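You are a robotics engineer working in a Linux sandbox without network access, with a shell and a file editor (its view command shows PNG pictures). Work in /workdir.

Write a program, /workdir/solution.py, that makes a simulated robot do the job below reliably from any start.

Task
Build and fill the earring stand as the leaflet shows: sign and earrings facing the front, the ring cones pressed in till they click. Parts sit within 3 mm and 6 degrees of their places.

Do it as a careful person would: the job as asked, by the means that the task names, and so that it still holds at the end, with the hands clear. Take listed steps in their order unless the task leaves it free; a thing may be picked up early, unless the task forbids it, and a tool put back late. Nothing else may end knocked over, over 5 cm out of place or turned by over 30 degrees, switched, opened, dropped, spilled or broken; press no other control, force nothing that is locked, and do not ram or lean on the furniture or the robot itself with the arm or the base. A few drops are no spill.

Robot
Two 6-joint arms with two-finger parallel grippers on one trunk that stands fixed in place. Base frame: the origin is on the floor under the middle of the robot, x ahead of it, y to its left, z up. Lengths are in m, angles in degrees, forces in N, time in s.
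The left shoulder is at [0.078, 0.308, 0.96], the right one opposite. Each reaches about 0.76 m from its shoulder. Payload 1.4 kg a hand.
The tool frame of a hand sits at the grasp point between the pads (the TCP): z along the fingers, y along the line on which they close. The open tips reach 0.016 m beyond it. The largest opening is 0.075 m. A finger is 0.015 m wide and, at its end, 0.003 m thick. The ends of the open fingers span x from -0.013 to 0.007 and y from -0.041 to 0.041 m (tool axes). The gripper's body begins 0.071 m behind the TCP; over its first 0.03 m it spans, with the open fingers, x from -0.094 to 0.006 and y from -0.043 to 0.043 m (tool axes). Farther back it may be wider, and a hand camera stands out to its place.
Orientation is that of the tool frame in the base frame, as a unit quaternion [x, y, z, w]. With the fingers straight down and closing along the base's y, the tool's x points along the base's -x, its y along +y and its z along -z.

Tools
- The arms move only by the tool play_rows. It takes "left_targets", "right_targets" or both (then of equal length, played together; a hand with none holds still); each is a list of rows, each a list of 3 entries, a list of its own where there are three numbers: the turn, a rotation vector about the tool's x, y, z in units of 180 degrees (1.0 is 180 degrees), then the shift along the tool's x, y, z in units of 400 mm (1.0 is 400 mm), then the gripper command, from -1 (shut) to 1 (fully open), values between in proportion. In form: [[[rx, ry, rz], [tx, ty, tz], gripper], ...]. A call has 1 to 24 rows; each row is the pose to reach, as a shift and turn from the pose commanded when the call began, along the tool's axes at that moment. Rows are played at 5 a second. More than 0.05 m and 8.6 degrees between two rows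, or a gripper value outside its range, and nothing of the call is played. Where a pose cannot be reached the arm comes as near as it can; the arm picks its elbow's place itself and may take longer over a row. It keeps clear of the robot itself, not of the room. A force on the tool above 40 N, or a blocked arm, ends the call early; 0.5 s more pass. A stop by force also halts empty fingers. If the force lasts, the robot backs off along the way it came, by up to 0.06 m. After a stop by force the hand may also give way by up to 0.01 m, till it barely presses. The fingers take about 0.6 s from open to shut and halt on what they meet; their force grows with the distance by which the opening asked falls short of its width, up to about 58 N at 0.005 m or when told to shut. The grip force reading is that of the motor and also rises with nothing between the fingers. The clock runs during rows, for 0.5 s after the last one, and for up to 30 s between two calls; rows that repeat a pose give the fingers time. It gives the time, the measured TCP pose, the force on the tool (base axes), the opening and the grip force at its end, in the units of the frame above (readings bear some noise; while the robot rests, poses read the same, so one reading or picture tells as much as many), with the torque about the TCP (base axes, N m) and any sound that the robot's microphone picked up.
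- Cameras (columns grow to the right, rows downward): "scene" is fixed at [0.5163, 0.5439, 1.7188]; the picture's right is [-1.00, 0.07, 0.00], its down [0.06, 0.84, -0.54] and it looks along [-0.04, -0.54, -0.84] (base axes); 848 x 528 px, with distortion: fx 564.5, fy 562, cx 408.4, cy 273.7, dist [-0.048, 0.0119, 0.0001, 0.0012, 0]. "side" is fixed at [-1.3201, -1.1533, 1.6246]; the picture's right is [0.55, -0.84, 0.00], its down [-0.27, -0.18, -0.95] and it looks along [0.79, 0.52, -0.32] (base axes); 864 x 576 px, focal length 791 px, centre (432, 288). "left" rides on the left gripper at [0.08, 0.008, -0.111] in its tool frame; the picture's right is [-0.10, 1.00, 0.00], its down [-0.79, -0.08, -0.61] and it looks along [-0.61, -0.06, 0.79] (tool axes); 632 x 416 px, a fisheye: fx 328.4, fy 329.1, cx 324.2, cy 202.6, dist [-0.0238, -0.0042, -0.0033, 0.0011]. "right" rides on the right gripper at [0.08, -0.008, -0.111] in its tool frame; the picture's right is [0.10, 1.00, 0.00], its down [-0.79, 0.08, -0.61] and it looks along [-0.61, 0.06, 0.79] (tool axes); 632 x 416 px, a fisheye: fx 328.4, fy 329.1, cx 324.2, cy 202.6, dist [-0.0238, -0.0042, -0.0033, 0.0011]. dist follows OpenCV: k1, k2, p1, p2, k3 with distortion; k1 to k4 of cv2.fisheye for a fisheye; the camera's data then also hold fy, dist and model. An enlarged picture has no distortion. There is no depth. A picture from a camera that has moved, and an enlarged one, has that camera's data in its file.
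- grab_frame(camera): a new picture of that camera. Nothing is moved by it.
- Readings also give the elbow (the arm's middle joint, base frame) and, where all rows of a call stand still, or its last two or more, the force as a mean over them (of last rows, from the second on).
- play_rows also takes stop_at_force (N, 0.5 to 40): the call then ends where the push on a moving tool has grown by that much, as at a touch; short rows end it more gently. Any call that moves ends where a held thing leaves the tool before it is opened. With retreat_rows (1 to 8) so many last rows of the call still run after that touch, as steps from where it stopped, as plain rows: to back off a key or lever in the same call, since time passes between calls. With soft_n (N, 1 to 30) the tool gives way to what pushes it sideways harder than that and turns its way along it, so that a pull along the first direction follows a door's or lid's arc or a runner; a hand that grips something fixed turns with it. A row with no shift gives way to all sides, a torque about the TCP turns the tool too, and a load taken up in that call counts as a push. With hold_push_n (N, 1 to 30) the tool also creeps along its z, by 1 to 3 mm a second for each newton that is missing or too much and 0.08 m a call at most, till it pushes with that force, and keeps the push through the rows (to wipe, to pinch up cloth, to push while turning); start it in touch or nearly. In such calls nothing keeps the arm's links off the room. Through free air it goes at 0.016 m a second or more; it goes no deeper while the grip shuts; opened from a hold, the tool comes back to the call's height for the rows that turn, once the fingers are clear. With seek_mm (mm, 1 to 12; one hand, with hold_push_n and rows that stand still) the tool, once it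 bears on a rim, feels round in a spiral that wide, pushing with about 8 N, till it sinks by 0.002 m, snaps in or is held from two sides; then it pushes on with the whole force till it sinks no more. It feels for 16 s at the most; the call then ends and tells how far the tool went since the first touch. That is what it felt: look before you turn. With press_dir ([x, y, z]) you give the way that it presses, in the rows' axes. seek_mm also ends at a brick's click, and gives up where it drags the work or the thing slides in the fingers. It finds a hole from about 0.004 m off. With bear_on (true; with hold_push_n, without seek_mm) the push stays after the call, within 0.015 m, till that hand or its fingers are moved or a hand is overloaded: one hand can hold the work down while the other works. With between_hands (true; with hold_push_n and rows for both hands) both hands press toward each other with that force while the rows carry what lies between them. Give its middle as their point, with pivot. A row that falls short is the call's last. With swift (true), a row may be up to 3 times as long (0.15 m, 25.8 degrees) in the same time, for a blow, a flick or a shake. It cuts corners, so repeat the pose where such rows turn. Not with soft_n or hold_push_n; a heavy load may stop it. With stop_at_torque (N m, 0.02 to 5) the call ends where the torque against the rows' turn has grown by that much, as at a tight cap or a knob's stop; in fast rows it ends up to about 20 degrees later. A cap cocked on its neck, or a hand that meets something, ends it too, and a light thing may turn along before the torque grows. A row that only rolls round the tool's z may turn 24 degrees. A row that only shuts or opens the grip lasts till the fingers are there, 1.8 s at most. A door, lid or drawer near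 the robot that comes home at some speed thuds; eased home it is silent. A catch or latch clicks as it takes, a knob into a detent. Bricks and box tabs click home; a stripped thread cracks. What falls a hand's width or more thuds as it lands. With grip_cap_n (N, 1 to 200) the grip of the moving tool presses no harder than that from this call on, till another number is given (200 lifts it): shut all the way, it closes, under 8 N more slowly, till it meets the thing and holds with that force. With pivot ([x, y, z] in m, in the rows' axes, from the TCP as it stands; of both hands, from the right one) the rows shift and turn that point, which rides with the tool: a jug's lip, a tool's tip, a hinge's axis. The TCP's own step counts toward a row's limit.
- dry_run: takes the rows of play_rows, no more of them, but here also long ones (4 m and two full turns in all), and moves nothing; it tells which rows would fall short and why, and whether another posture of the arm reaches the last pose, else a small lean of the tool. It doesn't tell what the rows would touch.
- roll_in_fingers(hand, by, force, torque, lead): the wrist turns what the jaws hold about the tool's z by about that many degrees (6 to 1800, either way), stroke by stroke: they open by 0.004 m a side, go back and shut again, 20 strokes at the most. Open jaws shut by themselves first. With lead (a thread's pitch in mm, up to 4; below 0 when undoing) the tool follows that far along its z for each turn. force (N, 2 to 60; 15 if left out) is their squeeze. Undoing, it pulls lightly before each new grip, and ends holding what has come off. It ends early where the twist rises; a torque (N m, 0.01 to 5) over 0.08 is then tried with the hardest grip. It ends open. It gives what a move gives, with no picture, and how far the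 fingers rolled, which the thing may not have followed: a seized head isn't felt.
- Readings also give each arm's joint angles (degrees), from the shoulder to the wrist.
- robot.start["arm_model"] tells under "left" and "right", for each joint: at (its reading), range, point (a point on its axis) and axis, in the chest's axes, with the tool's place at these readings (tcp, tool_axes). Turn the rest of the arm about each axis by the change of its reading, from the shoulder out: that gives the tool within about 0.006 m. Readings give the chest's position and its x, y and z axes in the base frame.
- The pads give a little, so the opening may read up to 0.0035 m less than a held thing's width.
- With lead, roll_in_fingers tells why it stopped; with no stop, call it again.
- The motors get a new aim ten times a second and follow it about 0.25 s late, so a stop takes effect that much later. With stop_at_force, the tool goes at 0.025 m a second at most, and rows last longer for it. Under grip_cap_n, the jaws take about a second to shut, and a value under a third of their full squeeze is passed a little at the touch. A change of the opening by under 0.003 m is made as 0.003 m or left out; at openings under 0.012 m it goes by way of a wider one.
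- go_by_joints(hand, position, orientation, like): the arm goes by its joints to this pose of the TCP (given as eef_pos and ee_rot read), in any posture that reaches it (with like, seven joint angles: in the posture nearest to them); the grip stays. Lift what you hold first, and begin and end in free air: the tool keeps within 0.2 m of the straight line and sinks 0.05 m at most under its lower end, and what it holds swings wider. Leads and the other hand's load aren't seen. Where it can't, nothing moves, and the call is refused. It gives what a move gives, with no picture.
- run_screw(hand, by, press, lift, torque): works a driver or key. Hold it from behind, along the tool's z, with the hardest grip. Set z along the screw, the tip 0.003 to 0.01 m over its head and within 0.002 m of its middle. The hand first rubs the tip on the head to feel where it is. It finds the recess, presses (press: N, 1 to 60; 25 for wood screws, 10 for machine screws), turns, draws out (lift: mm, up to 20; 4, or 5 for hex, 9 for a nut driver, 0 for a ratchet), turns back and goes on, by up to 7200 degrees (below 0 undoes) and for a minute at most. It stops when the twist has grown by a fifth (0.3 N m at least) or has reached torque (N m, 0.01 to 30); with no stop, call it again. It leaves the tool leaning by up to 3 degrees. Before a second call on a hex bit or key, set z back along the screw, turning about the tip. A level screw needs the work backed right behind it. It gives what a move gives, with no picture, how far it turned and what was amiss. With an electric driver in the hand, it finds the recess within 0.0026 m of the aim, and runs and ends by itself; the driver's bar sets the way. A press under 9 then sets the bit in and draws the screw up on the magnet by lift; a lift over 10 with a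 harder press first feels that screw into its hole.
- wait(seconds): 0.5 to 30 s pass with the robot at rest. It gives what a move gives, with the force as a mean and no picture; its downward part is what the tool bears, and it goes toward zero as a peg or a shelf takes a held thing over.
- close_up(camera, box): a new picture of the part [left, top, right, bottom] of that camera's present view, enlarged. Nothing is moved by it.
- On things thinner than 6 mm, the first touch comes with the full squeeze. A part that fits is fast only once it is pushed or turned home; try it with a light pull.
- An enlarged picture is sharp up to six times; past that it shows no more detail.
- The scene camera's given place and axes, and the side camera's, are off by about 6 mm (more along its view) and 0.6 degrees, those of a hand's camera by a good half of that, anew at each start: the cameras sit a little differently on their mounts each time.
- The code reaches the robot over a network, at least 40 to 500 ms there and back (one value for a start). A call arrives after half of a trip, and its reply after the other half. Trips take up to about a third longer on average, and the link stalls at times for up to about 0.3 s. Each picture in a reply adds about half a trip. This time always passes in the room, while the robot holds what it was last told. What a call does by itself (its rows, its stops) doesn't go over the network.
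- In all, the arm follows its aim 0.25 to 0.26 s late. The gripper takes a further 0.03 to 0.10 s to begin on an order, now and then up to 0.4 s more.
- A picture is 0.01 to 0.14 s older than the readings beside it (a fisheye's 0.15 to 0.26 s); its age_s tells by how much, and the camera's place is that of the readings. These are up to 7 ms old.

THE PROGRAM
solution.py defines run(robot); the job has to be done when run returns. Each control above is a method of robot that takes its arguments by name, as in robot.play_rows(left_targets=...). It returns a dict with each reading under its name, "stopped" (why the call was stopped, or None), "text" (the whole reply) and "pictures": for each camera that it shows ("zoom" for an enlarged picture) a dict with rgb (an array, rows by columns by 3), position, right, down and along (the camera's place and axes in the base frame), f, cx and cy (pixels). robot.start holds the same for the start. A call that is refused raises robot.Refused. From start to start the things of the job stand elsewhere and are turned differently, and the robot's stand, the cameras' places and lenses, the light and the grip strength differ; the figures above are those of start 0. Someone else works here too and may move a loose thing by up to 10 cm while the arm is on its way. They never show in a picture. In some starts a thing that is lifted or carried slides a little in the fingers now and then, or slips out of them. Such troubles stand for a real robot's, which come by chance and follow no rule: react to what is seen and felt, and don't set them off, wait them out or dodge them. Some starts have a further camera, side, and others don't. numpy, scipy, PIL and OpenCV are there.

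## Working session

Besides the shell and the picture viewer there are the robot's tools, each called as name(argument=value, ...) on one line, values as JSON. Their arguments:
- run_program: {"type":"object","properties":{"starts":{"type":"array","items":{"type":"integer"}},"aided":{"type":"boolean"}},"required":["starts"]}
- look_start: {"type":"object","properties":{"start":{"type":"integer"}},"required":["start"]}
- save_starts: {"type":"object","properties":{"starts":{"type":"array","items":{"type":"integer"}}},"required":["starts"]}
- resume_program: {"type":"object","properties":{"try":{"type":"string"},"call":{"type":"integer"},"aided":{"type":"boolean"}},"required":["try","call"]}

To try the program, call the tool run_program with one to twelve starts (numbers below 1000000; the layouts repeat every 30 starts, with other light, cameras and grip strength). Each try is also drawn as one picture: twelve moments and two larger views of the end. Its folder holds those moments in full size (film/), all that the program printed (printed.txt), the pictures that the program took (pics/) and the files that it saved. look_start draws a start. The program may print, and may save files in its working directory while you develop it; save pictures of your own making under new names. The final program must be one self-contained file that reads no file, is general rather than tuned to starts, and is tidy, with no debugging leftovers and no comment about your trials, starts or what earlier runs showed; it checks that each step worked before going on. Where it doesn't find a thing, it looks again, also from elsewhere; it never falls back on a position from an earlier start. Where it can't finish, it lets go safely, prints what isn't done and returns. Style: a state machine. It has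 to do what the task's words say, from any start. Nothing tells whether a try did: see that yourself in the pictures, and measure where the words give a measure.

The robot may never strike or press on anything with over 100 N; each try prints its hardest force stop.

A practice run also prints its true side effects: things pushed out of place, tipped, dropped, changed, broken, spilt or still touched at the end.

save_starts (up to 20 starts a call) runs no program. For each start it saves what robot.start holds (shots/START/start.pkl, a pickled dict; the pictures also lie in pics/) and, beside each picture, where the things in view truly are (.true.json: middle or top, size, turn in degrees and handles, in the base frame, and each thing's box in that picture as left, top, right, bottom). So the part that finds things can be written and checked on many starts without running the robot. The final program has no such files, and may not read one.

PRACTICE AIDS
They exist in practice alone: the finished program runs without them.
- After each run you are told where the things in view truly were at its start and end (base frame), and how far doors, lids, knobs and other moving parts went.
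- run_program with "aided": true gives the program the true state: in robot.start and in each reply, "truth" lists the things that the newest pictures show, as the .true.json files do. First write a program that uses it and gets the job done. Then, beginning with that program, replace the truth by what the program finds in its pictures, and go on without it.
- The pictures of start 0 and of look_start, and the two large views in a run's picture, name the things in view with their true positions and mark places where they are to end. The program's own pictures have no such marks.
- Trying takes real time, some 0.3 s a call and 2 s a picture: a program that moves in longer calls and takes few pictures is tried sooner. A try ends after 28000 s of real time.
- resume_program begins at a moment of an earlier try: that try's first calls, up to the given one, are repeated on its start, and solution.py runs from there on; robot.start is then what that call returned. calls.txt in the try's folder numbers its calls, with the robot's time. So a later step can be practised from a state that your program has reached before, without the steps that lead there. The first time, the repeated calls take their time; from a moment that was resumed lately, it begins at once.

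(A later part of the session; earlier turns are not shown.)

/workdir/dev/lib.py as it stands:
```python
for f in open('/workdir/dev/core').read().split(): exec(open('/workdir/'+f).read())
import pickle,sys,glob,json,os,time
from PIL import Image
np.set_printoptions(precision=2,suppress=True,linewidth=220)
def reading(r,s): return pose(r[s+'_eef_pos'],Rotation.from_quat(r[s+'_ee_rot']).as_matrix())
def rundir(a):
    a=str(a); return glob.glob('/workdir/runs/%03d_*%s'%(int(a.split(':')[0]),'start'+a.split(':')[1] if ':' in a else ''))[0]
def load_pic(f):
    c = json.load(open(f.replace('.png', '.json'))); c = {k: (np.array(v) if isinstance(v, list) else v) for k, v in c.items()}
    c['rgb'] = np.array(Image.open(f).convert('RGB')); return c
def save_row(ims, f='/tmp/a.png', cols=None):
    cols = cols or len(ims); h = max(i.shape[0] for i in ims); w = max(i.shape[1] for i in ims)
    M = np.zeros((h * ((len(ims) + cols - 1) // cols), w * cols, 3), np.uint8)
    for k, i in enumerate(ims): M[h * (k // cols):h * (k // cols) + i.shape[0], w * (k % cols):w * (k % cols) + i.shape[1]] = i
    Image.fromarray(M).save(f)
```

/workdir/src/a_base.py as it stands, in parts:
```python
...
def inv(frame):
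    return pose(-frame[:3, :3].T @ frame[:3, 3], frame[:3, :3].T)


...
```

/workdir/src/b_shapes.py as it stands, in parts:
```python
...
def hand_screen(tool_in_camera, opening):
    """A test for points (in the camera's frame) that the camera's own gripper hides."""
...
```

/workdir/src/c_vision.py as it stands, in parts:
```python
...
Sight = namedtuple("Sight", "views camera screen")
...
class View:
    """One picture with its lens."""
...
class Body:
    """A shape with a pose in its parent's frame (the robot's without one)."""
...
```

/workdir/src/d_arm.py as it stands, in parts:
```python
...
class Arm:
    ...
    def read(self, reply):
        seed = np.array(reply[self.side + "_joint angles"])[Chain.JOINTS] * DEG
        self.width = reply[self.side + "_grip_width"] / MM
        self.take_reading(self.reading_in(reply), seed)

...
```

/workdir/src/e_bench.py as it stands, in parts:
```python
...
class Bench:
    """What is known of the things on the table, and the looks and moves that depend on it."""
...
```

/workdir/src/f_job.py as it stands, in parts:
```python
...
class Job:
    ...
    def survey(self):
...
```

run_program(starts=[40,48,51,59,45,50,53,55,37,34,39,31], aided=true)

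```text
start 40: the program ran to its end; ended at 39 s after 19 calls; force stops 0; side effects: none; picture: runs/024_start40/film.png
truly, at the start (base frame, m): stepped cheek middle [0.538, 0.29, 0.843], turned -90.0 degrees; stepped cheek middle [0.538, 0.345, 0.843], turned -90.0 degrees; slotted card rail middle [0.294, 0.352, 0.748], turned -90.0 degrees; slotted card rail middle [0.352, 0.066, 0.763], turned -90.0 degrees; slotted card rail middle [0.385, -0.165, 0.763], turned -90.0 degrees; earring sign middle [0.525, 0.455, 0.777], turned 0.0 degrees; red earring card middle [0.472, -0.239, 0.783], turned -90.0 degrees; blue earring card middle [0.472, -0.167, 0.783], turned -90.0 degrees; green earring card middle [0.472, -0.095, 0.783], turned -90.0 degrees; green earring card middle [0.527, -0.095, 0.783], turned -90.0 degrees; red earring card middle [0.527, -0.239, 0.783], turned -90.0 degrees; blue earring card middle [0.527, -0.167, 0.783], turned -90.0 degrees; blue earring card middle [0.582, -0.167, 0.783], turned -90.0 degrees; green earring card middle [0.582, -0.095, 0.783], turned -90.0 degrees; red earring card middle [0.582, -0.239, 0.783], turned -90.0 degrees; ring cone middle [0.505, 0.4, 0.787], turned -90.0 degrees
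truly, at the end (base frame, m): stepped cheek middle [0.538, 0.29, 0.843], turned -90.0 degrees; stepped cheek middle [0.538, 0.345, 0.843], turned -90.0 degrees; slotted card rail middle [0.294, 0.352, 0.748], turned -90.0 degrees; slotted card rail middle [0.352, 0.066, 0.763], turned -90.0 degrees; slotted card rail middle [0.385, -0.165, 0.763], turned -90.0 degrees; earring sign middle [0.525, 0.455, 0.777], turned 0.0 degrees; red earring card middle [0.472, -0.239, 0.783], turned -90.0 degrees; blue earring card middle [0.472, -0.167, 0.783], turned -90.0 degrees; green earring card middle [0.472, -0.095, 0.783], turned -90.0 degrees; green earring card middle [0.527, -0.095, 0.783], turned -90.0 degrees; red earring card middle [0.527, -0.239, 0.783], turned -90.0 degrees; blue earring card middle [0.527, -0.167, 0.783], turned -90.0 degrees; blue earring card middle [0.582, -0.167, 0.783], turned -90.0 degrees; green earring card middle [0.582, -0.095, 0.783], turned -90.0 degrees; red earring card middle [0.582, -0.239, 0.783], turned -90.0 degrees; ring cone middle [0.505, 0.4, 0.787], turned -90.0 degrees

start 48: the program ran to its end; ended at 35 s after 18 calls; force stops 0; side effects: none; picture: runs/024_start48/film.png
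truly, at the start (base frame, m): stepped cheek middle [0.488, 0.14, 0.843], turned -90.0 degrees; stepped cheek middle [0.488, 0.195, 0.843], turned -90.0 degrees; slotted card rail middle [0.32, 0.215, 0.763], turned -90.0 degrees; slotted card rail middle [0.302, -0.109, 0.763], turned 85.0 degrees; slotted card rail middle [0.482, -0.484, 0.748], turned -9.0 degrees; earring sign middle [0.475, 0.305, 0.777], turned 0.0 degrees; red earring card middle [0.422, -0.389, 0.783], turned -90.0 degrees; blue earring card middle [0.422, -0.317, 0.783], turned -90.0 degrees; green earring card middle [0.422, -0.245, 0.783], turned -90.0 degrees; green earring card middle [0.477, -0.245, 0.783], turned -90.0 degrees; red earring card middle [0.477, -0.389, 0.783], turned -90.0 degrees; blue earring card middle [0.477, -0.317, 0.783], turned -90.0 degrees; blue earring card middle [0.532, -0.317, 0.783], turned -90.0 degrees; green earring card middle [0.532, -0.245, 0.783], turned -90.0 degrees; red earring card middle [0.532, -0.389, 0.783], turned -90.0 degrees; ring cone middle [0.455, 0.25, 0.787], turned -90.0 degrees
truly, at the end (base frame, m): stepped cheek middle [0.488, 0.14, 0.843], turned -90.0 degrees; stepped cheek middle [0.488, 0.195, 0.843], turned -90.0 degrees; slotted card rail middle [0.32, 0.215, 0.763], turned -90.0 degrees; slotted card rail middle [0.302, -0.109, 0.763], turned 85.0 degrees; slotted card rail middle [0.482, -0.484, 0.748], turned -9.0 degrees; earring sign middle [0.475, 0.305, 0.777], turned 0.0 degrees; red earring card middle [0.422, -0.389, 0.783], turned -90.0 degrees; blue earring card middle [0.422, -0.317, 0.783], turned -90.0 degrees; green earring card middle [0.422, -0.245, 0.783], turned -90.0 degrees; green earring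 card middle [0.477, -0.245, 0.783], turned -90.0 degrees; red earring card middle [0.477, -0.389, 0.783], turned -90.0 degrees; blue earring card middle [0.477, -0.317, 0.783], turned -90.0 degrees; blue earring card middle [0.532, -0.317, 0.783], turned -90.0 degrees; green earring card middle [0.532, -0.245, 0.783], turned -90.0 degrees; red earring card middle [0.532, -0.389, 0.783], turned -90.0 degrees; ring cone middle [0.455, 0.25, 0.787], turned -90.0 degrees

start 51: the program ran to its end; ended at 36 s after 17 calls; force stops 0; side effects: none; picture: runs/024_start51/film.png
truly, at the start (base frame, m): stepped cheek middle [0.538, 0.19, 0.843], turned -90.0 degrees; stepped cheek middle [0.538, 0.245, 0.843], turned -90.0 degrees; slotted card rail middle [0.37, 0.265, 0.763], turned -90.0 degrees; slotted card rail middle [0.375, 0.0, 0.763], turned -90.0 degrees; slotted card rail middle [0.405, -0.426, 0.748], turned -175.0 degrees; earring sign middle [0.525, 0.355, 0.777], turned 0.0 degrees; red earring card middle [0.472, -0.339, 0.783], turned -90.0 degrees; blue earring card middle [0.472, -0.267, 0.783], turned -90.0 degrees; green earring card middle [0.472, -0.195, 0.783], turned -90.0 degrees; green earring card middle [0.527, -0.195, 0.783], turned -90.0 degrees; red earring card middle [0.527, -0.339, 0.783], turned -90.0 degrees; blue earring card middle [0.527, -0.267, 0.783], turned -90.0 degrees; blue earring card middle [0.582, -0.267, 0.783], turned -90.0 degrees; green earring card middle [0.582, -0.195, 0.783], turned -90.0 degrees; red earring card middle [0.582, -0.339, 0.783], turned -90.0 degrees; ring cone middle [0.505, 0.3, 0.787], turned -90.0 degrees
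truly, at the end (base frame, m): stepped cheek middle [0.538, 0.19, 0.843], turned -90.0 degrees; stepped cheek middle [0.538, 0.245, 0.843], turned -90.0 degrees; slotted card rail middle [0.37, 0.265, 0.763], turned -90.0 degrees; slotted card rail middle [0.375, 0.0, 0.763], turned -90.0 degrees; slotted card rail middle [0.405, -0.426, 0.748], turned -175.0 degrees; earring sign middle [0.525, 0.355, 0.777], turned 0.0 degrees; red earring card middle [0.472, -0.339, 0.783], turned -90.0 degrees; blue earring card middle [0.472, -0.267, 0.783], turned -90.0 degrees; green earring card middle [0.472, -0.195, 0.783], turned -90.0 degrees; green earring card middle [0.527, -0.195, 0.783], turned -90.0 degrees; red earring card middle [0.527, -0.339, 0.783], turned -90.0 degrees; blue earring card middle [0.527, -0.267, 0.783], turned -90.0 degrees; blue earring card middle [0.582, -0.267, 0.783], turned -90.0 degrees; green earring card middle [0.582, -0.195, 0.783], turned -90.0 degrees; red earring card middle [0.582, -0.339, 0.783], turned -90.0 degrees; ring cone middle [0.505, 0.3, 0.787], turned -90.0 degrees

start 59: the program ran to its end; ended at 36 s after 18 calls; force stops 0; side effects: none; picture: runs/024_start59/film.png
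truly, at the start (base frame, m): stepped cheek middle [0.538, 0.19, 0.843], turned -90.0 degrees; stepped cheek middle [0.538, 0.245, 0.843], turned -90.0 degrees; slotted card rail middle [0.37, 0.265, 0.763], turned -90.0 degrees; slotted card rail middle [0.375, 0.0, 0.763], turned -90.0 degrees; slotted card rail middle [0.433, -0.425, 0.748], turned 4.0 degrees; earring sign middle [0.525, 0.355, 0.777], turned 0.0 degrees; red earring card middle [0.472, -0.339, 0.783], turned -90.0 degrees; blue earring card middle [0.472, -0.267, 0.783], turned -90.0 degrees; green earring card middle [0.472, -0.195, 0.783], turned -90.0 degrees; green earring card middle [0.527, -0.195, 0.783], turned -90.0 degrees; red earring card middle [0.527, -0.339, 0.783], turned -90.0 degrees; blue earring card middle [0.527, -0.267, 0.783], turned -90.0 degrees; blue earring card middle [0.582, -0.267, 0.783], turned -90.0 degrees; green earring card middle [0.582, -0.195, 0.783], turned -90.0 degrees; red earring card middle [0.582, -0.339, 0.783], turned -90.0 degrees; ring cone middle [0.505, 0.3, 0.787], turned -90.0 degrees
truly, at the end (base frame, m): stepped cheek middle [0.538, 0.19, 0.843], turned -90.0 degrees; stepped cheek middle [0.538, 0.245, 0.843], turned -90.0 degrees; slotted card rail middle [0.37, 0.265, 0.763], turned -90.0 degrees; slotted card rail middle [0.375, 0.0, 0.763], turned -90.0 degrees; slotted card rail middle [0.433, -0.425, 0.748], turned 4.0 degrees; earring sign middle [0.525, 0.355, 0.777], turned 0.0 degrees; red earring card middle [0.472, -0.339, 0.783], turned -90.0 degrees; blue earring card middle [0.472, -0.267, 0.783], turned -90.0 degrees; green earring card middle [0.472, -0.195, 0.783], turned -90.0 degrees; green earring card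 middle [0.527, -0.195, 0.783], turned -90.0 degrees; red earring card middle [0.527, -0.339, 0.783], turned -90.0 degrees; blue earring card middle [0.527, -0.267, 0.783], turned -90.0 degrees; blue earring card middle [0.582, -0.267, 0.783], turned -90.0 degrees; green earring card middle [0.582, -0.195, 0.783], turned -90.0 degrees; red earring card middle [0.582, -0.339, 0.783], turned -90.0 degrees; ring cone middle [0.505, 0.3, 0.787], turned -90.0 degrees

start 45: the program ran to its end; ended at 38 s after 18 calls; force stops 0; side effects: none; picture: runs/024_start45/film.png
truly, at the start (base frame, m): stepped cheek middle [0.538, 0.24, 0.843], turned -90.0 degrees; stepped cheek middle [0.538, 0.295, 0.843], turned -90.0 degrees; slotted card rail middle [0.37, 0.315, 0.763], turned -90.0 degrees; slotted card rail middle [0.375, 0.05, 0.763], turned -90.0 degrees; slotted card rail middle [0.426, -0.364, 0.762], turned 95.0 degrees; earring sign middle [0.525, 0.405, 0.777], turned 0.0 degrees; red earring card middle [0.472, -0.289, 0.783], turned -90.0 degrees; blue earring card middle [0.472, -0.217, 0.783], turned -90.0 degrees; green earring card middle [0.472, -0.145, 0.783], turned -90.0 degrees; green earring card middle [0.527, -0.145, 0.783], turned -90.0 degrees; red earring card middle [0.527, -0.289, 0.783], turned -90.0 degrees; blue earring card middle [0.527, -0.217, 0.783], turned -90.0 degrees; blue earring card middle [0.582, -0.217, 0.783], turned -90.0 degrees; green earring card middle [0.582, -0.145, 0.783], turned -90.0 degrees; red earring card middle [0.582, -0.289, 0.783], turned -90.0 degrees; ring cone middle [0.505, 0.35, 0.787], turned -90.0 degrees
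truly, at the end (base frame, m): stepped cheek middle [0.538, 0.24, 0.843], turned -90.0 degrees; stepped cheek middle [0.538, 0.295, 0.843], turned -90.0 degrees; slotted card rail middle [0.37, 0.315, 0.763], turned -90.0 degrees; slotted card rail middle [0.375, 0.05, 0.763], turned -90.0 degrees; slotted card rail middle [0.426, -0.364, 0.762], turned 95.0 degrees; earring sign middle [0.525, 0.405, 0.777], turned 0.0 degrees; red earring card middle [0.472, -0.289, 0.783], turned -90.0 degrees; blue earring card middle [0.472, -0.217, 0.783], turned -90.0 degrees; green earring card middle [0.472, -0.145, 0.783], turned -90.0 degrees; green earring card middle [0.527, -0.145, 0.783], turned -90.0 degrees; red earring card middle [0.527, -0.289, 0.783], turned -90.0 degrees; blue earring card middle [0.527, -0.217, 0.783], turned -90.0 degrees; blue earring card middle [0.582, -0.217, 0.783], turned -90.0 degrees; green earring card middle [0.582, -0.145, 0.783], turned -90.0 degrees; red earring card middle [0.582, -0.289, 0.783], turned -90.0 degrees; ring cone middle [0.505, 0.35, 0.787], turned -90.0 degrees

start 50: the program ran to its end; ended at 41 s after 19 calls; force stops 0; side effects: none; picture: runs/024_start50/film.png
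truly, at the start (base frame, m): stepped cheek middle [0.538, 0.09, 0.843], turned -90.0 degrees; stepped cheek middle [0.538, 0.145, 0.843], turned -90.0 degrees; slotted card rail middle [0.37, 0.165, 0.763], turned -90.0 degrees; slotted card rail middle [0.354, -0.15, 0.763], turned -118.0 degrees; slotted card rail middle [0.43, -0.502, 0.763], turned 98.0 degrees; earring sign middle [0.525, 0.255, 0.777], turned 0.0 degrees; red earring card middle [0.472, -0.439, 0.783], turned -90.0 degrees; blue earring card middle [0.472, -0.367, 0.783], turned -90.0 degrees; green earring card middle [0.472, -0.295, 0.783], turned -90.0 degrees; green earring card middle [0.527, -0.295, 0.783], turned -90.0 degrees; red earring card middle [0.527, -0.439, 0.783], turned -90.0 degrees; blue earring card middle [0.527, -0.367, 0.783], turned -90.0 degrees; blue earring card middle [0.582, -0.367, 0.783], turned -90.0 degrees; green earring card middle [0.582, -0.295, 0.783], turned -90.0 degrees; red earring card middle [0.582, -0.439, 0.783], turned -90.0 degrees; ring cone middle [0.505, 0.2, 0.787], turned -90.0 degrees
truly, at the end (base frame, m): stepped cheek middle [0.538, 0.09, 0.843], turned -90.0 degrees; stepped cheek middle [0.538, 0.145, 0.843], turned -90.0 degrees; slotted card rail middle [0.37, 0.165, 0.763], turned -90.0 degrees; slotted card rail middle [0.354, -0.15, 0.763], turned -118.0 degrees; slotted card rail middle [0.43, -0.502, 0.763], turned 98.0 degrees; earring sign middle [0.525, 0.255, 0.777], turned 0.0 degrees; red earring card middle [0.472, -0.439, 0.783], turned -90.0 degrees; blue earring card middle [0.472, -0.367, 0.783], turned -90.0 degrees; green earring card middle [0.472, -0.295, 0.783], turned -90.0 degrees; green earring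 card middle [0.527, -0.295, 0.783], turned -90.0 degrees; red earring card middle [0.527, -0.439, 0.783], turned -90.0 degrees; blue earring card middle [0.527, -0.367, 0.783], turned -90.0 degrees; blue earring card middle [0.582, -0.367, 0.783], turned -90.0 degrees; green earring card middle [0.582, -0.295, 0.783], turned -90.0 degrees; red earring card middle [0.582, -0.439, 0.783], turned -90.0 degrees; ring cone middle [0.505, 0.2, 0.787], turned -90.0 degrees

start 53: the program ran to its end; ended at 33 s after 18 calls; force stops 0; side effects: none; picture: runs/024_start53/film.png
truly, at the start (base frame, m): stepped cheek middle [0.538, 0.19, 0.843], turned -90.0 degrees; stepped cheek middle [0.538, 0.245, 0.843], turned -90.0 degrees; slotted card rail middle [0.389, 0.182, 0.763], turned 79.0 degrees; slotted card rail middle [0.37, -0.117, 0.763], turned -107.0 degrees; slotted card rail middle [0.44, -0.414, 0.759], turned -170.0 degrees; earring sign middle [0.525, 0.355, 0.777], turned 0.0 degrees; red earring card middle [0.472, -0.339, 0.783], turned -90.0 degrees; blue earring card middle [0.472, -0.267, 0.783], turned -90.0 degrees; green earring card middle [0.472, -0.195, 0.783], turned -90.0 degrees; green earring card middle [0.527, -0.195, 0.783], turned -90.0 degrees; red earring card middle [0.527, -0.339, 0.783], turned -90.0 degrees; blue earring card middle [0.527, -0.267, 0.783], turned -90.0 degrees; blue earring card middle [0.582, -0.267, 0.783], turned -90.0 degrees; green earring card middle [0.582, -0.195, 0.783], turned -90.0 degrees; red earring card middle [0.582, -0.339, 0.783], turned -90.0 degrees; ring cone middle [0.505, 0.3, 0.787], turned -90.0 degrees
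truly, at the end (base frame, m): stepped cheek middle [0.538, 0.19, 0.843], turned -90.0 degrees; stepped cheek middle [0.538, 0.245, 0.843], turned -90.0 degrees; slotted card rail middle [0.389, 0.182, 0.763], turned 79.0 degrees; slotted card rail middle [0.37, -0.117, 0.763], turned -107.0 degrees; slotted card rail middle [0.44, -0.414, 0.759], turned -170.0 degrees; earring sign middle [0.525, 0.355, 0.777], turned 0.0 degrees; red earring card middle [0.472, -0.339, 0.783], turned -90.0 degrees; blue earring card middle [0.472, -0.267, 0.783], turned -90.0 degrees; green earring card middle [0.472, -0.195, 0.783], turned -90.0 degrees; green earring card middle [0.527, -0.195, 0.783], turned -90.0 degrees; red earring card middle [0.527, -0.339, 0.783], turned -90.0 degrees; blue earring card middle [0.527, -0.267, 0.783], turned -90.0 degrees; blue earring card middle [0.582, -0.267, 0.783], turned -90.0 degrees; green earring card middle [0.582, -0.195, 0.783], turned -90.0 degrees; red earring card middle [0.582, -0.339, 0.783], turned -90.0 degrees; ring cone middle [0.505, 0.3, 0.787], turned -90.0 degrees

start 55: the program ran to its end; ended at 40 s after 18 calls; force stops 0; side effects: none; picture: runs/024_start55/film.png
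truly, at the start (base frame, m): stepped cheek middle [0.538, 0.19, 0.843], turned -90.0 degrees; stepped cheek middle [0.538, 0.245, 0.843], turned -90.0 degrees; slotted card rail middle [0.37, 0.265, 0.763], turned -90.0 degrees; slotted card rail middle [0.375, 0.0, 0.763], turned -90.0 degrees; slotted card rail middle [0.477, -0.415, 0.759], turned -13.0 degrees; earring sign middle [0.525, 0.355, 0.777], turned 0.0 degrees; red earring card middle [0.472, -0.339, 0.783], turned -90.0 degrees; blue earring card middle [0.472, -0.267, 0.783], turned -90.0 degrees; green earring card middle [0.472, -0.195, 0.783], turned -90.0 degrees; green earring card middle [0.527, -0.195, 0.783], turned -90.0 degrees; red earring card middle [0.527, -0.339, 0.783], turned -90.0 degrees; blue earring card middle [0.527, -0.267, 0.783], turned -90.0 degrees; blue earring card middle [0.582, -0.267, 0.783], turned -90.0 degrees; green earring card middle [0.582, -0.195, 0.783], turned -90.0 degrees; red earring card middle [0.582, -0.339, 0.783], turned -90.0 degrees; ring cone middle [0.505, 0.3, 0.787], turned -90.0 degrees
truly, at the end (base frame, m): stepped cheek middle [0.538, 0.19, 0.843], turned -90.0 degrees; stepped cheek middle [0.538, 0.245, 0.843], turned -90.0 degrees; slotted card rail middle [0.37, 0.265, 0.763], turned -90.0 degrees; slotted card rail middle [0.375, 0.0, 0.763], turned -90.0 degrees; slotted card rail middle [0.477, -0.415, 0.759], turned -13.0 degrees; earring sign middle [0.525, 0.355, 0.777], turned 0.0 degrees; red earring card middle [0.472, -0.339, 0.783], turned -90.0 degrees; blue earring card middle [0.472, -0.267, 0.783], turned -90.0 degrees; green earring card middle [0.472, -0.195, 0.783], turned -90.0 degrees; green earring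 card middle [0.527, -0.195, 0.783], turned -90.0 degrees; red earring card middle [0.527, -0.339, 0.783], turned -90.0 degrees; blue earring card middle [0.527, -0.267, 0.783], turned -90.0 degrees; blue earring card middle [0.582, -0.267, 0.783], turned -90.0 degrees; green earring card middle [0.582, -0.195, 0.783], turned -90.0 degrees; red earring card middle [0.582, -0.339, 0.783], turned -90.0 degrees; ring cone middle [0.505, 0.3, 0.787], turned -90.0 degrees

start 37: the program ran to its end; ended at 44 s after 19 calls; force stops 0; side effects: none; picture: runs/024_start37/film.png
truly, at the start (base frame, m): stepped cheek middle [0.538, 0.09, 0.843], turned -90.0 degrees; stepped cheek middle [0.538, 0.145, 0.843], turned -90.0 degrees; slotted card rail middle [0.542, 0.294, 0.763], turned 1.0 degrees; slotted card rail middle [0.375, -0.1, 0.763], turned -90.0 degrees; slotted card rail middle [0.414, -0.424, 0.763], turned 78.0 degrees; earring sign middle [0.525, 0.255, 0.777], turned 0.0 degrees; red earring card middle [0.472, -0.439, 0.783], turned -90.0 degrees; blue earring card middle [0.472, -0.367, 0.783], turned -90.0 degrees; green earring card middle [0.472, -0.295, 0.783], turned -90.0 degrees; green earring card middle [0.527, -0.295, 0.783], turned -90.0 degrees; red earring card middle [0.527, -0.439, 0.783], turned -90.0 degrees; blue earring card middle [0.527, -0.367, 0.783], turned -90.0 degrees; blue earring card middle [0.582, -0.367, 0.783], turned -90.0 degrees; green earring card middle [0.582, -0.295, 0.783], turned -90.0 degrees; red earring card middle [0.582, -0.439, 0.783], turned -90.0 degrees; ring cone middle [0.505, 0.2, 0.787], turned -90.0 degrees
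truly, at the end (base frame, m): stepped cheek middle [0.538, 0.09, 0.843], turned -90.0 degrees; stepped cheek middle [0.538, 0.145, 0.843], turned -90.0 degrees; slotted card rail middle [0.542, 0.294, 0.763], turned 1.0 degrees; slotted card rail middle [0.375, -0.1, 0.763], turned -90.0 degrees; slotted card rail middle [0.414, -0.424, 0.763], turned 78.0 degrees; earring sign middle [0.525, 0.255, 0.777], turned 0.0 degrees; red earring card middle [0.472, -0.439, 0.783], turned -90.0 degrees; blue earring card middle [0.472, -0.367, 0.783], turned -90.0 degrees; green earring card middle [0.472, -0.295, 0.783], turned -90.0 degrees; green earring card middle [0.527, -0.295, 0.783], turned -90.0 degrees; red earring card middle [0.527, -0.439, 0.783], turned -90.0 degrees; blue earring card middle [0.527, -0.367, 0.783], turned -90.0 degrees; blue earring card middle [0.582, -0.367, 0.783], turned -90.0 degrees; green earring card middle [0.582, -0.295, 0.783], turned -90.0 degrees; red earring card middle [0.582, -0.439, 0.783], turned -90.0 degrees; ring cone middle [0.505, 0.2, 0.787], turned -90.0 degrees

start 34: the program ran to its end; ended at 38 s after 18 calls; force stops 0; side effects: none; picture: runs/024_start34/film.png
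truly, at the start (base frame, m): stepped cheek middle [0.438, 0.14, 0.843], turned -90.0 degrees; stepped cheek middle [0.438, 0.195, 0.843], turned -90.0 degrees; slotted card rail middle [0.225, 0.243, 0.763], turned 74.0 degrees; slotted card rail middle [0.275, -0.05, 0.763], turned -90.0 degrees; slotted card rail middle [0.279, -0.337, 0.763], turned 85.0 degrees; earring sign middle [0.425, 0.305, 0.777], turned 0.0 degrees; red earring card middle [0.372, -0.389, 0.783], turned -90.0 degrees; blue earring card middle [0.372, -0.317, 0.783], turned -90.0 degrees; green earring card middle [0.372, -0.245, 0.783], turned -90.0 degrees; green earring card middle [0.427, -0.245, 0.783], turned -90.0 degrees; red earring card middle [0.427, -0.389, 0.783], turned -90.0 degrees; blue earring card middle [0.427, -0.317, 0.783], turned -90.0 degrees; blue earring card middle [0.482, -0.317, 0.783], turned -90.0 degrees; green earring card middle [0.482, -0.245, 0.783], turned -90.0 degrees; red earring card middle [0.482, -0.389, 0.783], turned -90.0 degrees; ring cone middle [0.405, 0.25, 0.787], turned -90.0 degrees
truly, at the end (base frame, m): stepped cheek middle [0.438, 0.14, 0.843], turned -90.0 degrees; stepped cheek middle [0.438, 0.195, 0.843], turned -90.0 degrees; slotted card rail middle [0.225, 0.243, 0.763], turned 74.0 degrees; slotted card rail middle [0.275, -0.05, 0.763], turned -90.0 degrees; slotted card rail middle [0.279, -0.337, 0.763], turned 85.0 degrees; earring sign middle [0.425, 0.305, 0.777], turned 0.0 degrees; red earring card middle [0.372, -0.389, 0.783], turned -90.0 degrees; blue earring card middle [0.372, -0.317, 0.783], turned -90.0 degrees; green earring card middle [0.372, -0.245, 0.783], turned -90.0 degrees; green earring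 card middle [0.427, -0.245, 0.783], turned -90.0 degrees; red earring card middle [0.427, -0.389, 0.783], turned -90.0 degrees; blue earring card middle [0.427, -0.317, 0.783], turned -90.0 degrees; blue earring card middle [0.482, -0.317, 0.783], turned -90.0 degrees; green earring card middle [0.482, -0.245, 0.783], turned -90.0 degrees; red earring card middle [0.482, -0.389, 0.783], turned -90.0 degrees; ring cone middle [0.405, 0.25, 0.787], turned -90.0 degrees

start 39: the program ran to its end; ended at 39 s after 20 calls; force stops 0; side effects: none; picture: runs/024_start39/film.png
truly, at the start (base frame, m): stepped cheek middle [0.438, 0.14, 0.843], turned -90.0 degrees; stepped cheek middle [0.438, 0.195, 0.843], turned -90.0 degrees; slotted card rail middle [0.245, 0.25, 0.763], turned 105.0 degrees; slotted card rail middle [0.275, -0.05, 0.763], turned -90.0 degrees; slotted card rail middle [0.4, -0.482, 0.751], turned 8.0 degrees; earring sign middle [0.425, 0.305, 0.777], turned 0.0 degrees; red earring card middle [0.372, -0.389, 0.783], turned -90.0 degrees; blue earring card middle [0.372, -0.317, 0.783], turned -90.0 degrees; green earring card middle [0.372, -0.245, 0.783], turned -90.0 degrees; green earring card middle [0.427, -0.245, 0.783], turned -90.0 degrees; red earring card middle [0.427, -0.389, 0.783], turned -90.0 degrees; blue earring card middle [0.427, -0.317, 0.783], turned -90.0 degrees; blue earring card middle [0.482, -0.317, 0.783], turned -90.0 degrees; green earring card middle [0.482, -0.245, 0.783], turned -90.0 degrees; red earring card middle [0.482, -0.389, 0.783], turned -90.0 degrees; ring cone middle [0.405, 0.25, 0.787], turned -90.0 degrees
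truly, at the end (base frame, m): stepped cheek middle [0.438, 0.14, 0.843], turned -90.0 degrees; stepped cheek middle [0.438, 0.195, 0.843], turned -90.0 degrees; slotted card rail middle [0.245, 0.25, 0.763], turned 105.0 degrees; slotted card rail middle [0.275, -0.05, 0.763], turned -90.0 degrees; slotted card rail middle [0.4, -0.482, 0.751], turned 8.0 degrees; earring sign middle [0.425, 0.305, 0.777], turned 0.0 degrees; red earring card middle [0.372, -0.389, 0.783], turned -90.0 degrees; blue earring card middle [0.372, -0.317, 0.783], turned -90.0 degrees; green earring card middle [0.372, -0.245, 0.783], turned -90.0 degrees; green earring card middle [0.427, -0.245, 0.783], turned -90.0 degrees; red earring card middle [0.427, -0.389, 0.783], turned -90.0 degrees; blue earring card middle [0.427, -0.317, 0.783], turned -90.0 degrees; blue earring card middle [0.482, -0.317, 0.783], turned -90.0 degrees; green earring card middle [0.482, -0.245, 0.783], turned -90.0 degrees; red earring card middle [0.482, -0.389, 0.783], turned -90.0 degrees; ring cone middle [0.405, 0.25, 0.787], turned -90.0 degrees

start 31: the program ran to its end; ended at 37 s after 18 calls; force stops 0; side effects: none; picture: runs/024_start31/film.png
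truly, at the start (base frame, m): stepped cheek middle [0.538, 0.19, 0.843], turned -90.0 degrees; stepped cheek middle [0.538, 0.245, 0.843], turned -90.0 degrees; slotted card rail middle [0.328, 0.007, 0.763], turned -90.0 degrees; slotted card rail middle [0.375, 0.0, 0.763], turned -90.0 degrees; slotted card rail middle [0.385, -0.265, 0.763], turned -90.0 degrees; earring sign middle [0.525, 0.355, 0.777], turned 0.0 degrees; red earring card middle [0.472, -0.339, 0.783], turned -90.0 degrees; blue earring card middle [0.472, -0.267, 0.783], turned -90.0 degrees; green earring card middle [0.472, -0.195, 0.783], turned -90.0 degrees; green earring card middle [0.527, -0.195, 0.783], turned -90.0 degrees; red earring card middle [0.527, -0.339, 0.783], turned -90.0 degrees; blue earring card middle [0.527, -0.267, 0.783], turned -90.0 degrees; blue earring card middle [0.582, -0.267, 0.783], turned -90.0 degrees; green earring card middle [0.582, -0.195, 0.783], turned -90.0 degrees; red earring card middle [0.582, -0.339, 0.783], turned -90.0 degrees; ring cone middle [0.505, 0.3, 0.787], turned -90.0 degrees
truly, at the end (base frame, m): stepped cheek middle [0.538, 0.19, 0.843], turned -90.0 degrees; stepped cheek middle [0.538, 0.245, 0.843], turned -90.0 degrees; slotted card rail middle [0.328, 0.007, 0.763], turned -90.0 degrees; slotted card rail middle [0.375, 0.0, 0.763], turned -90.0 degrees; slotted card rail middle [0.385, -0.265, 0.763], turned -90.0 degrees; earring sign middle [0.525, 0.355, 0.777], turned 0.0 degrees; red earring card middle [0.472, -0.339, 0.783], turned -90.0 degrees; blue earring card middle [0.472, -0.267, 0.783], turned -90.0 degrees; green earring card middle [0.472, -0.195, 0.783], turned -90.0 degrees; green earring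 card middle [0.527, -0.195, 0.783], turned -90.0 degrees; red earring card middle [0.527, -0.339, 0.783], turned -90.0 degrees; blue earring card middle [0.527, -0.267, 0.783], turned -90.0 degrees; blue earring card middle [0.582, -0.267, 0.783], turned -90.0 degrees; green earring card middle [0.582, -0.195, 0.783], turned -90.0 degrees; red earring card middle [0.582, -0.339, 0.783], turned -90.0 degrees; ring cone middle [0.505, 0.3, 0.787], turned -90.0 degrees
```

```bash
cd /workdir; cat > dev/sv.py <<'EOF'
exec(open('/workdir/dev/lib.py').read())
def load_survey(s,run=24):
    d=pickle.load(open(rundir('%d:%d'%(run,s))+'/survey.pkl','rb')); out=[]
    for (vs,cam),mount in zip(d['sights'],d['mounts']):
        views=[]
        for v in vs:
            x=View.__new__(View); vars(x).update(v); x.rgb=x.rgb.astype(np.float32); x.tone=cv2.GaussianBlur(x.rgb,(0,0),0.7)+20; views.append(x)
        out.append(Sight(views,Body(None,cam),hand_screen(inv(mount),75)))
    return Bench(d['tray']),out
def true_rails(s):
    T={}
    for f in glob.glob(f'/workdir/shots/{s%30}/pics/*.true.json'):
        d=json.load(open(f))
        for t in (d if isinstance(d,list) else d.get('things',d)): T[(t['name'],tuple(np.round(t['centre'],3)))]=t
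    sign=[k for k in T if 'sign' in k[0]]; o=np.array(sign[0][1])+[0.002,-0.355,0]; o[2]=0.752
    return [((np.array(k[1])-o)*1000,t['yaw'],t.get('tilt') or 0) for k,t in T.items() if 'rail' in k[0]]
EOF
python3 - <<'EOF'
exec(open('/workdir/dev/sv.py').read())
ims=[]
for s,k in ((40,3),(48,1),(51,1),(59,1),(53,1),(50,1)):
    b,S=load_survey(s); ims.append(np.clip(255*(S[k].views[0].rgb/255)**0.8,0,255).astype(np.uint8))
save_row(ims,cols=2)
EOF
```

```text
(no output)
```

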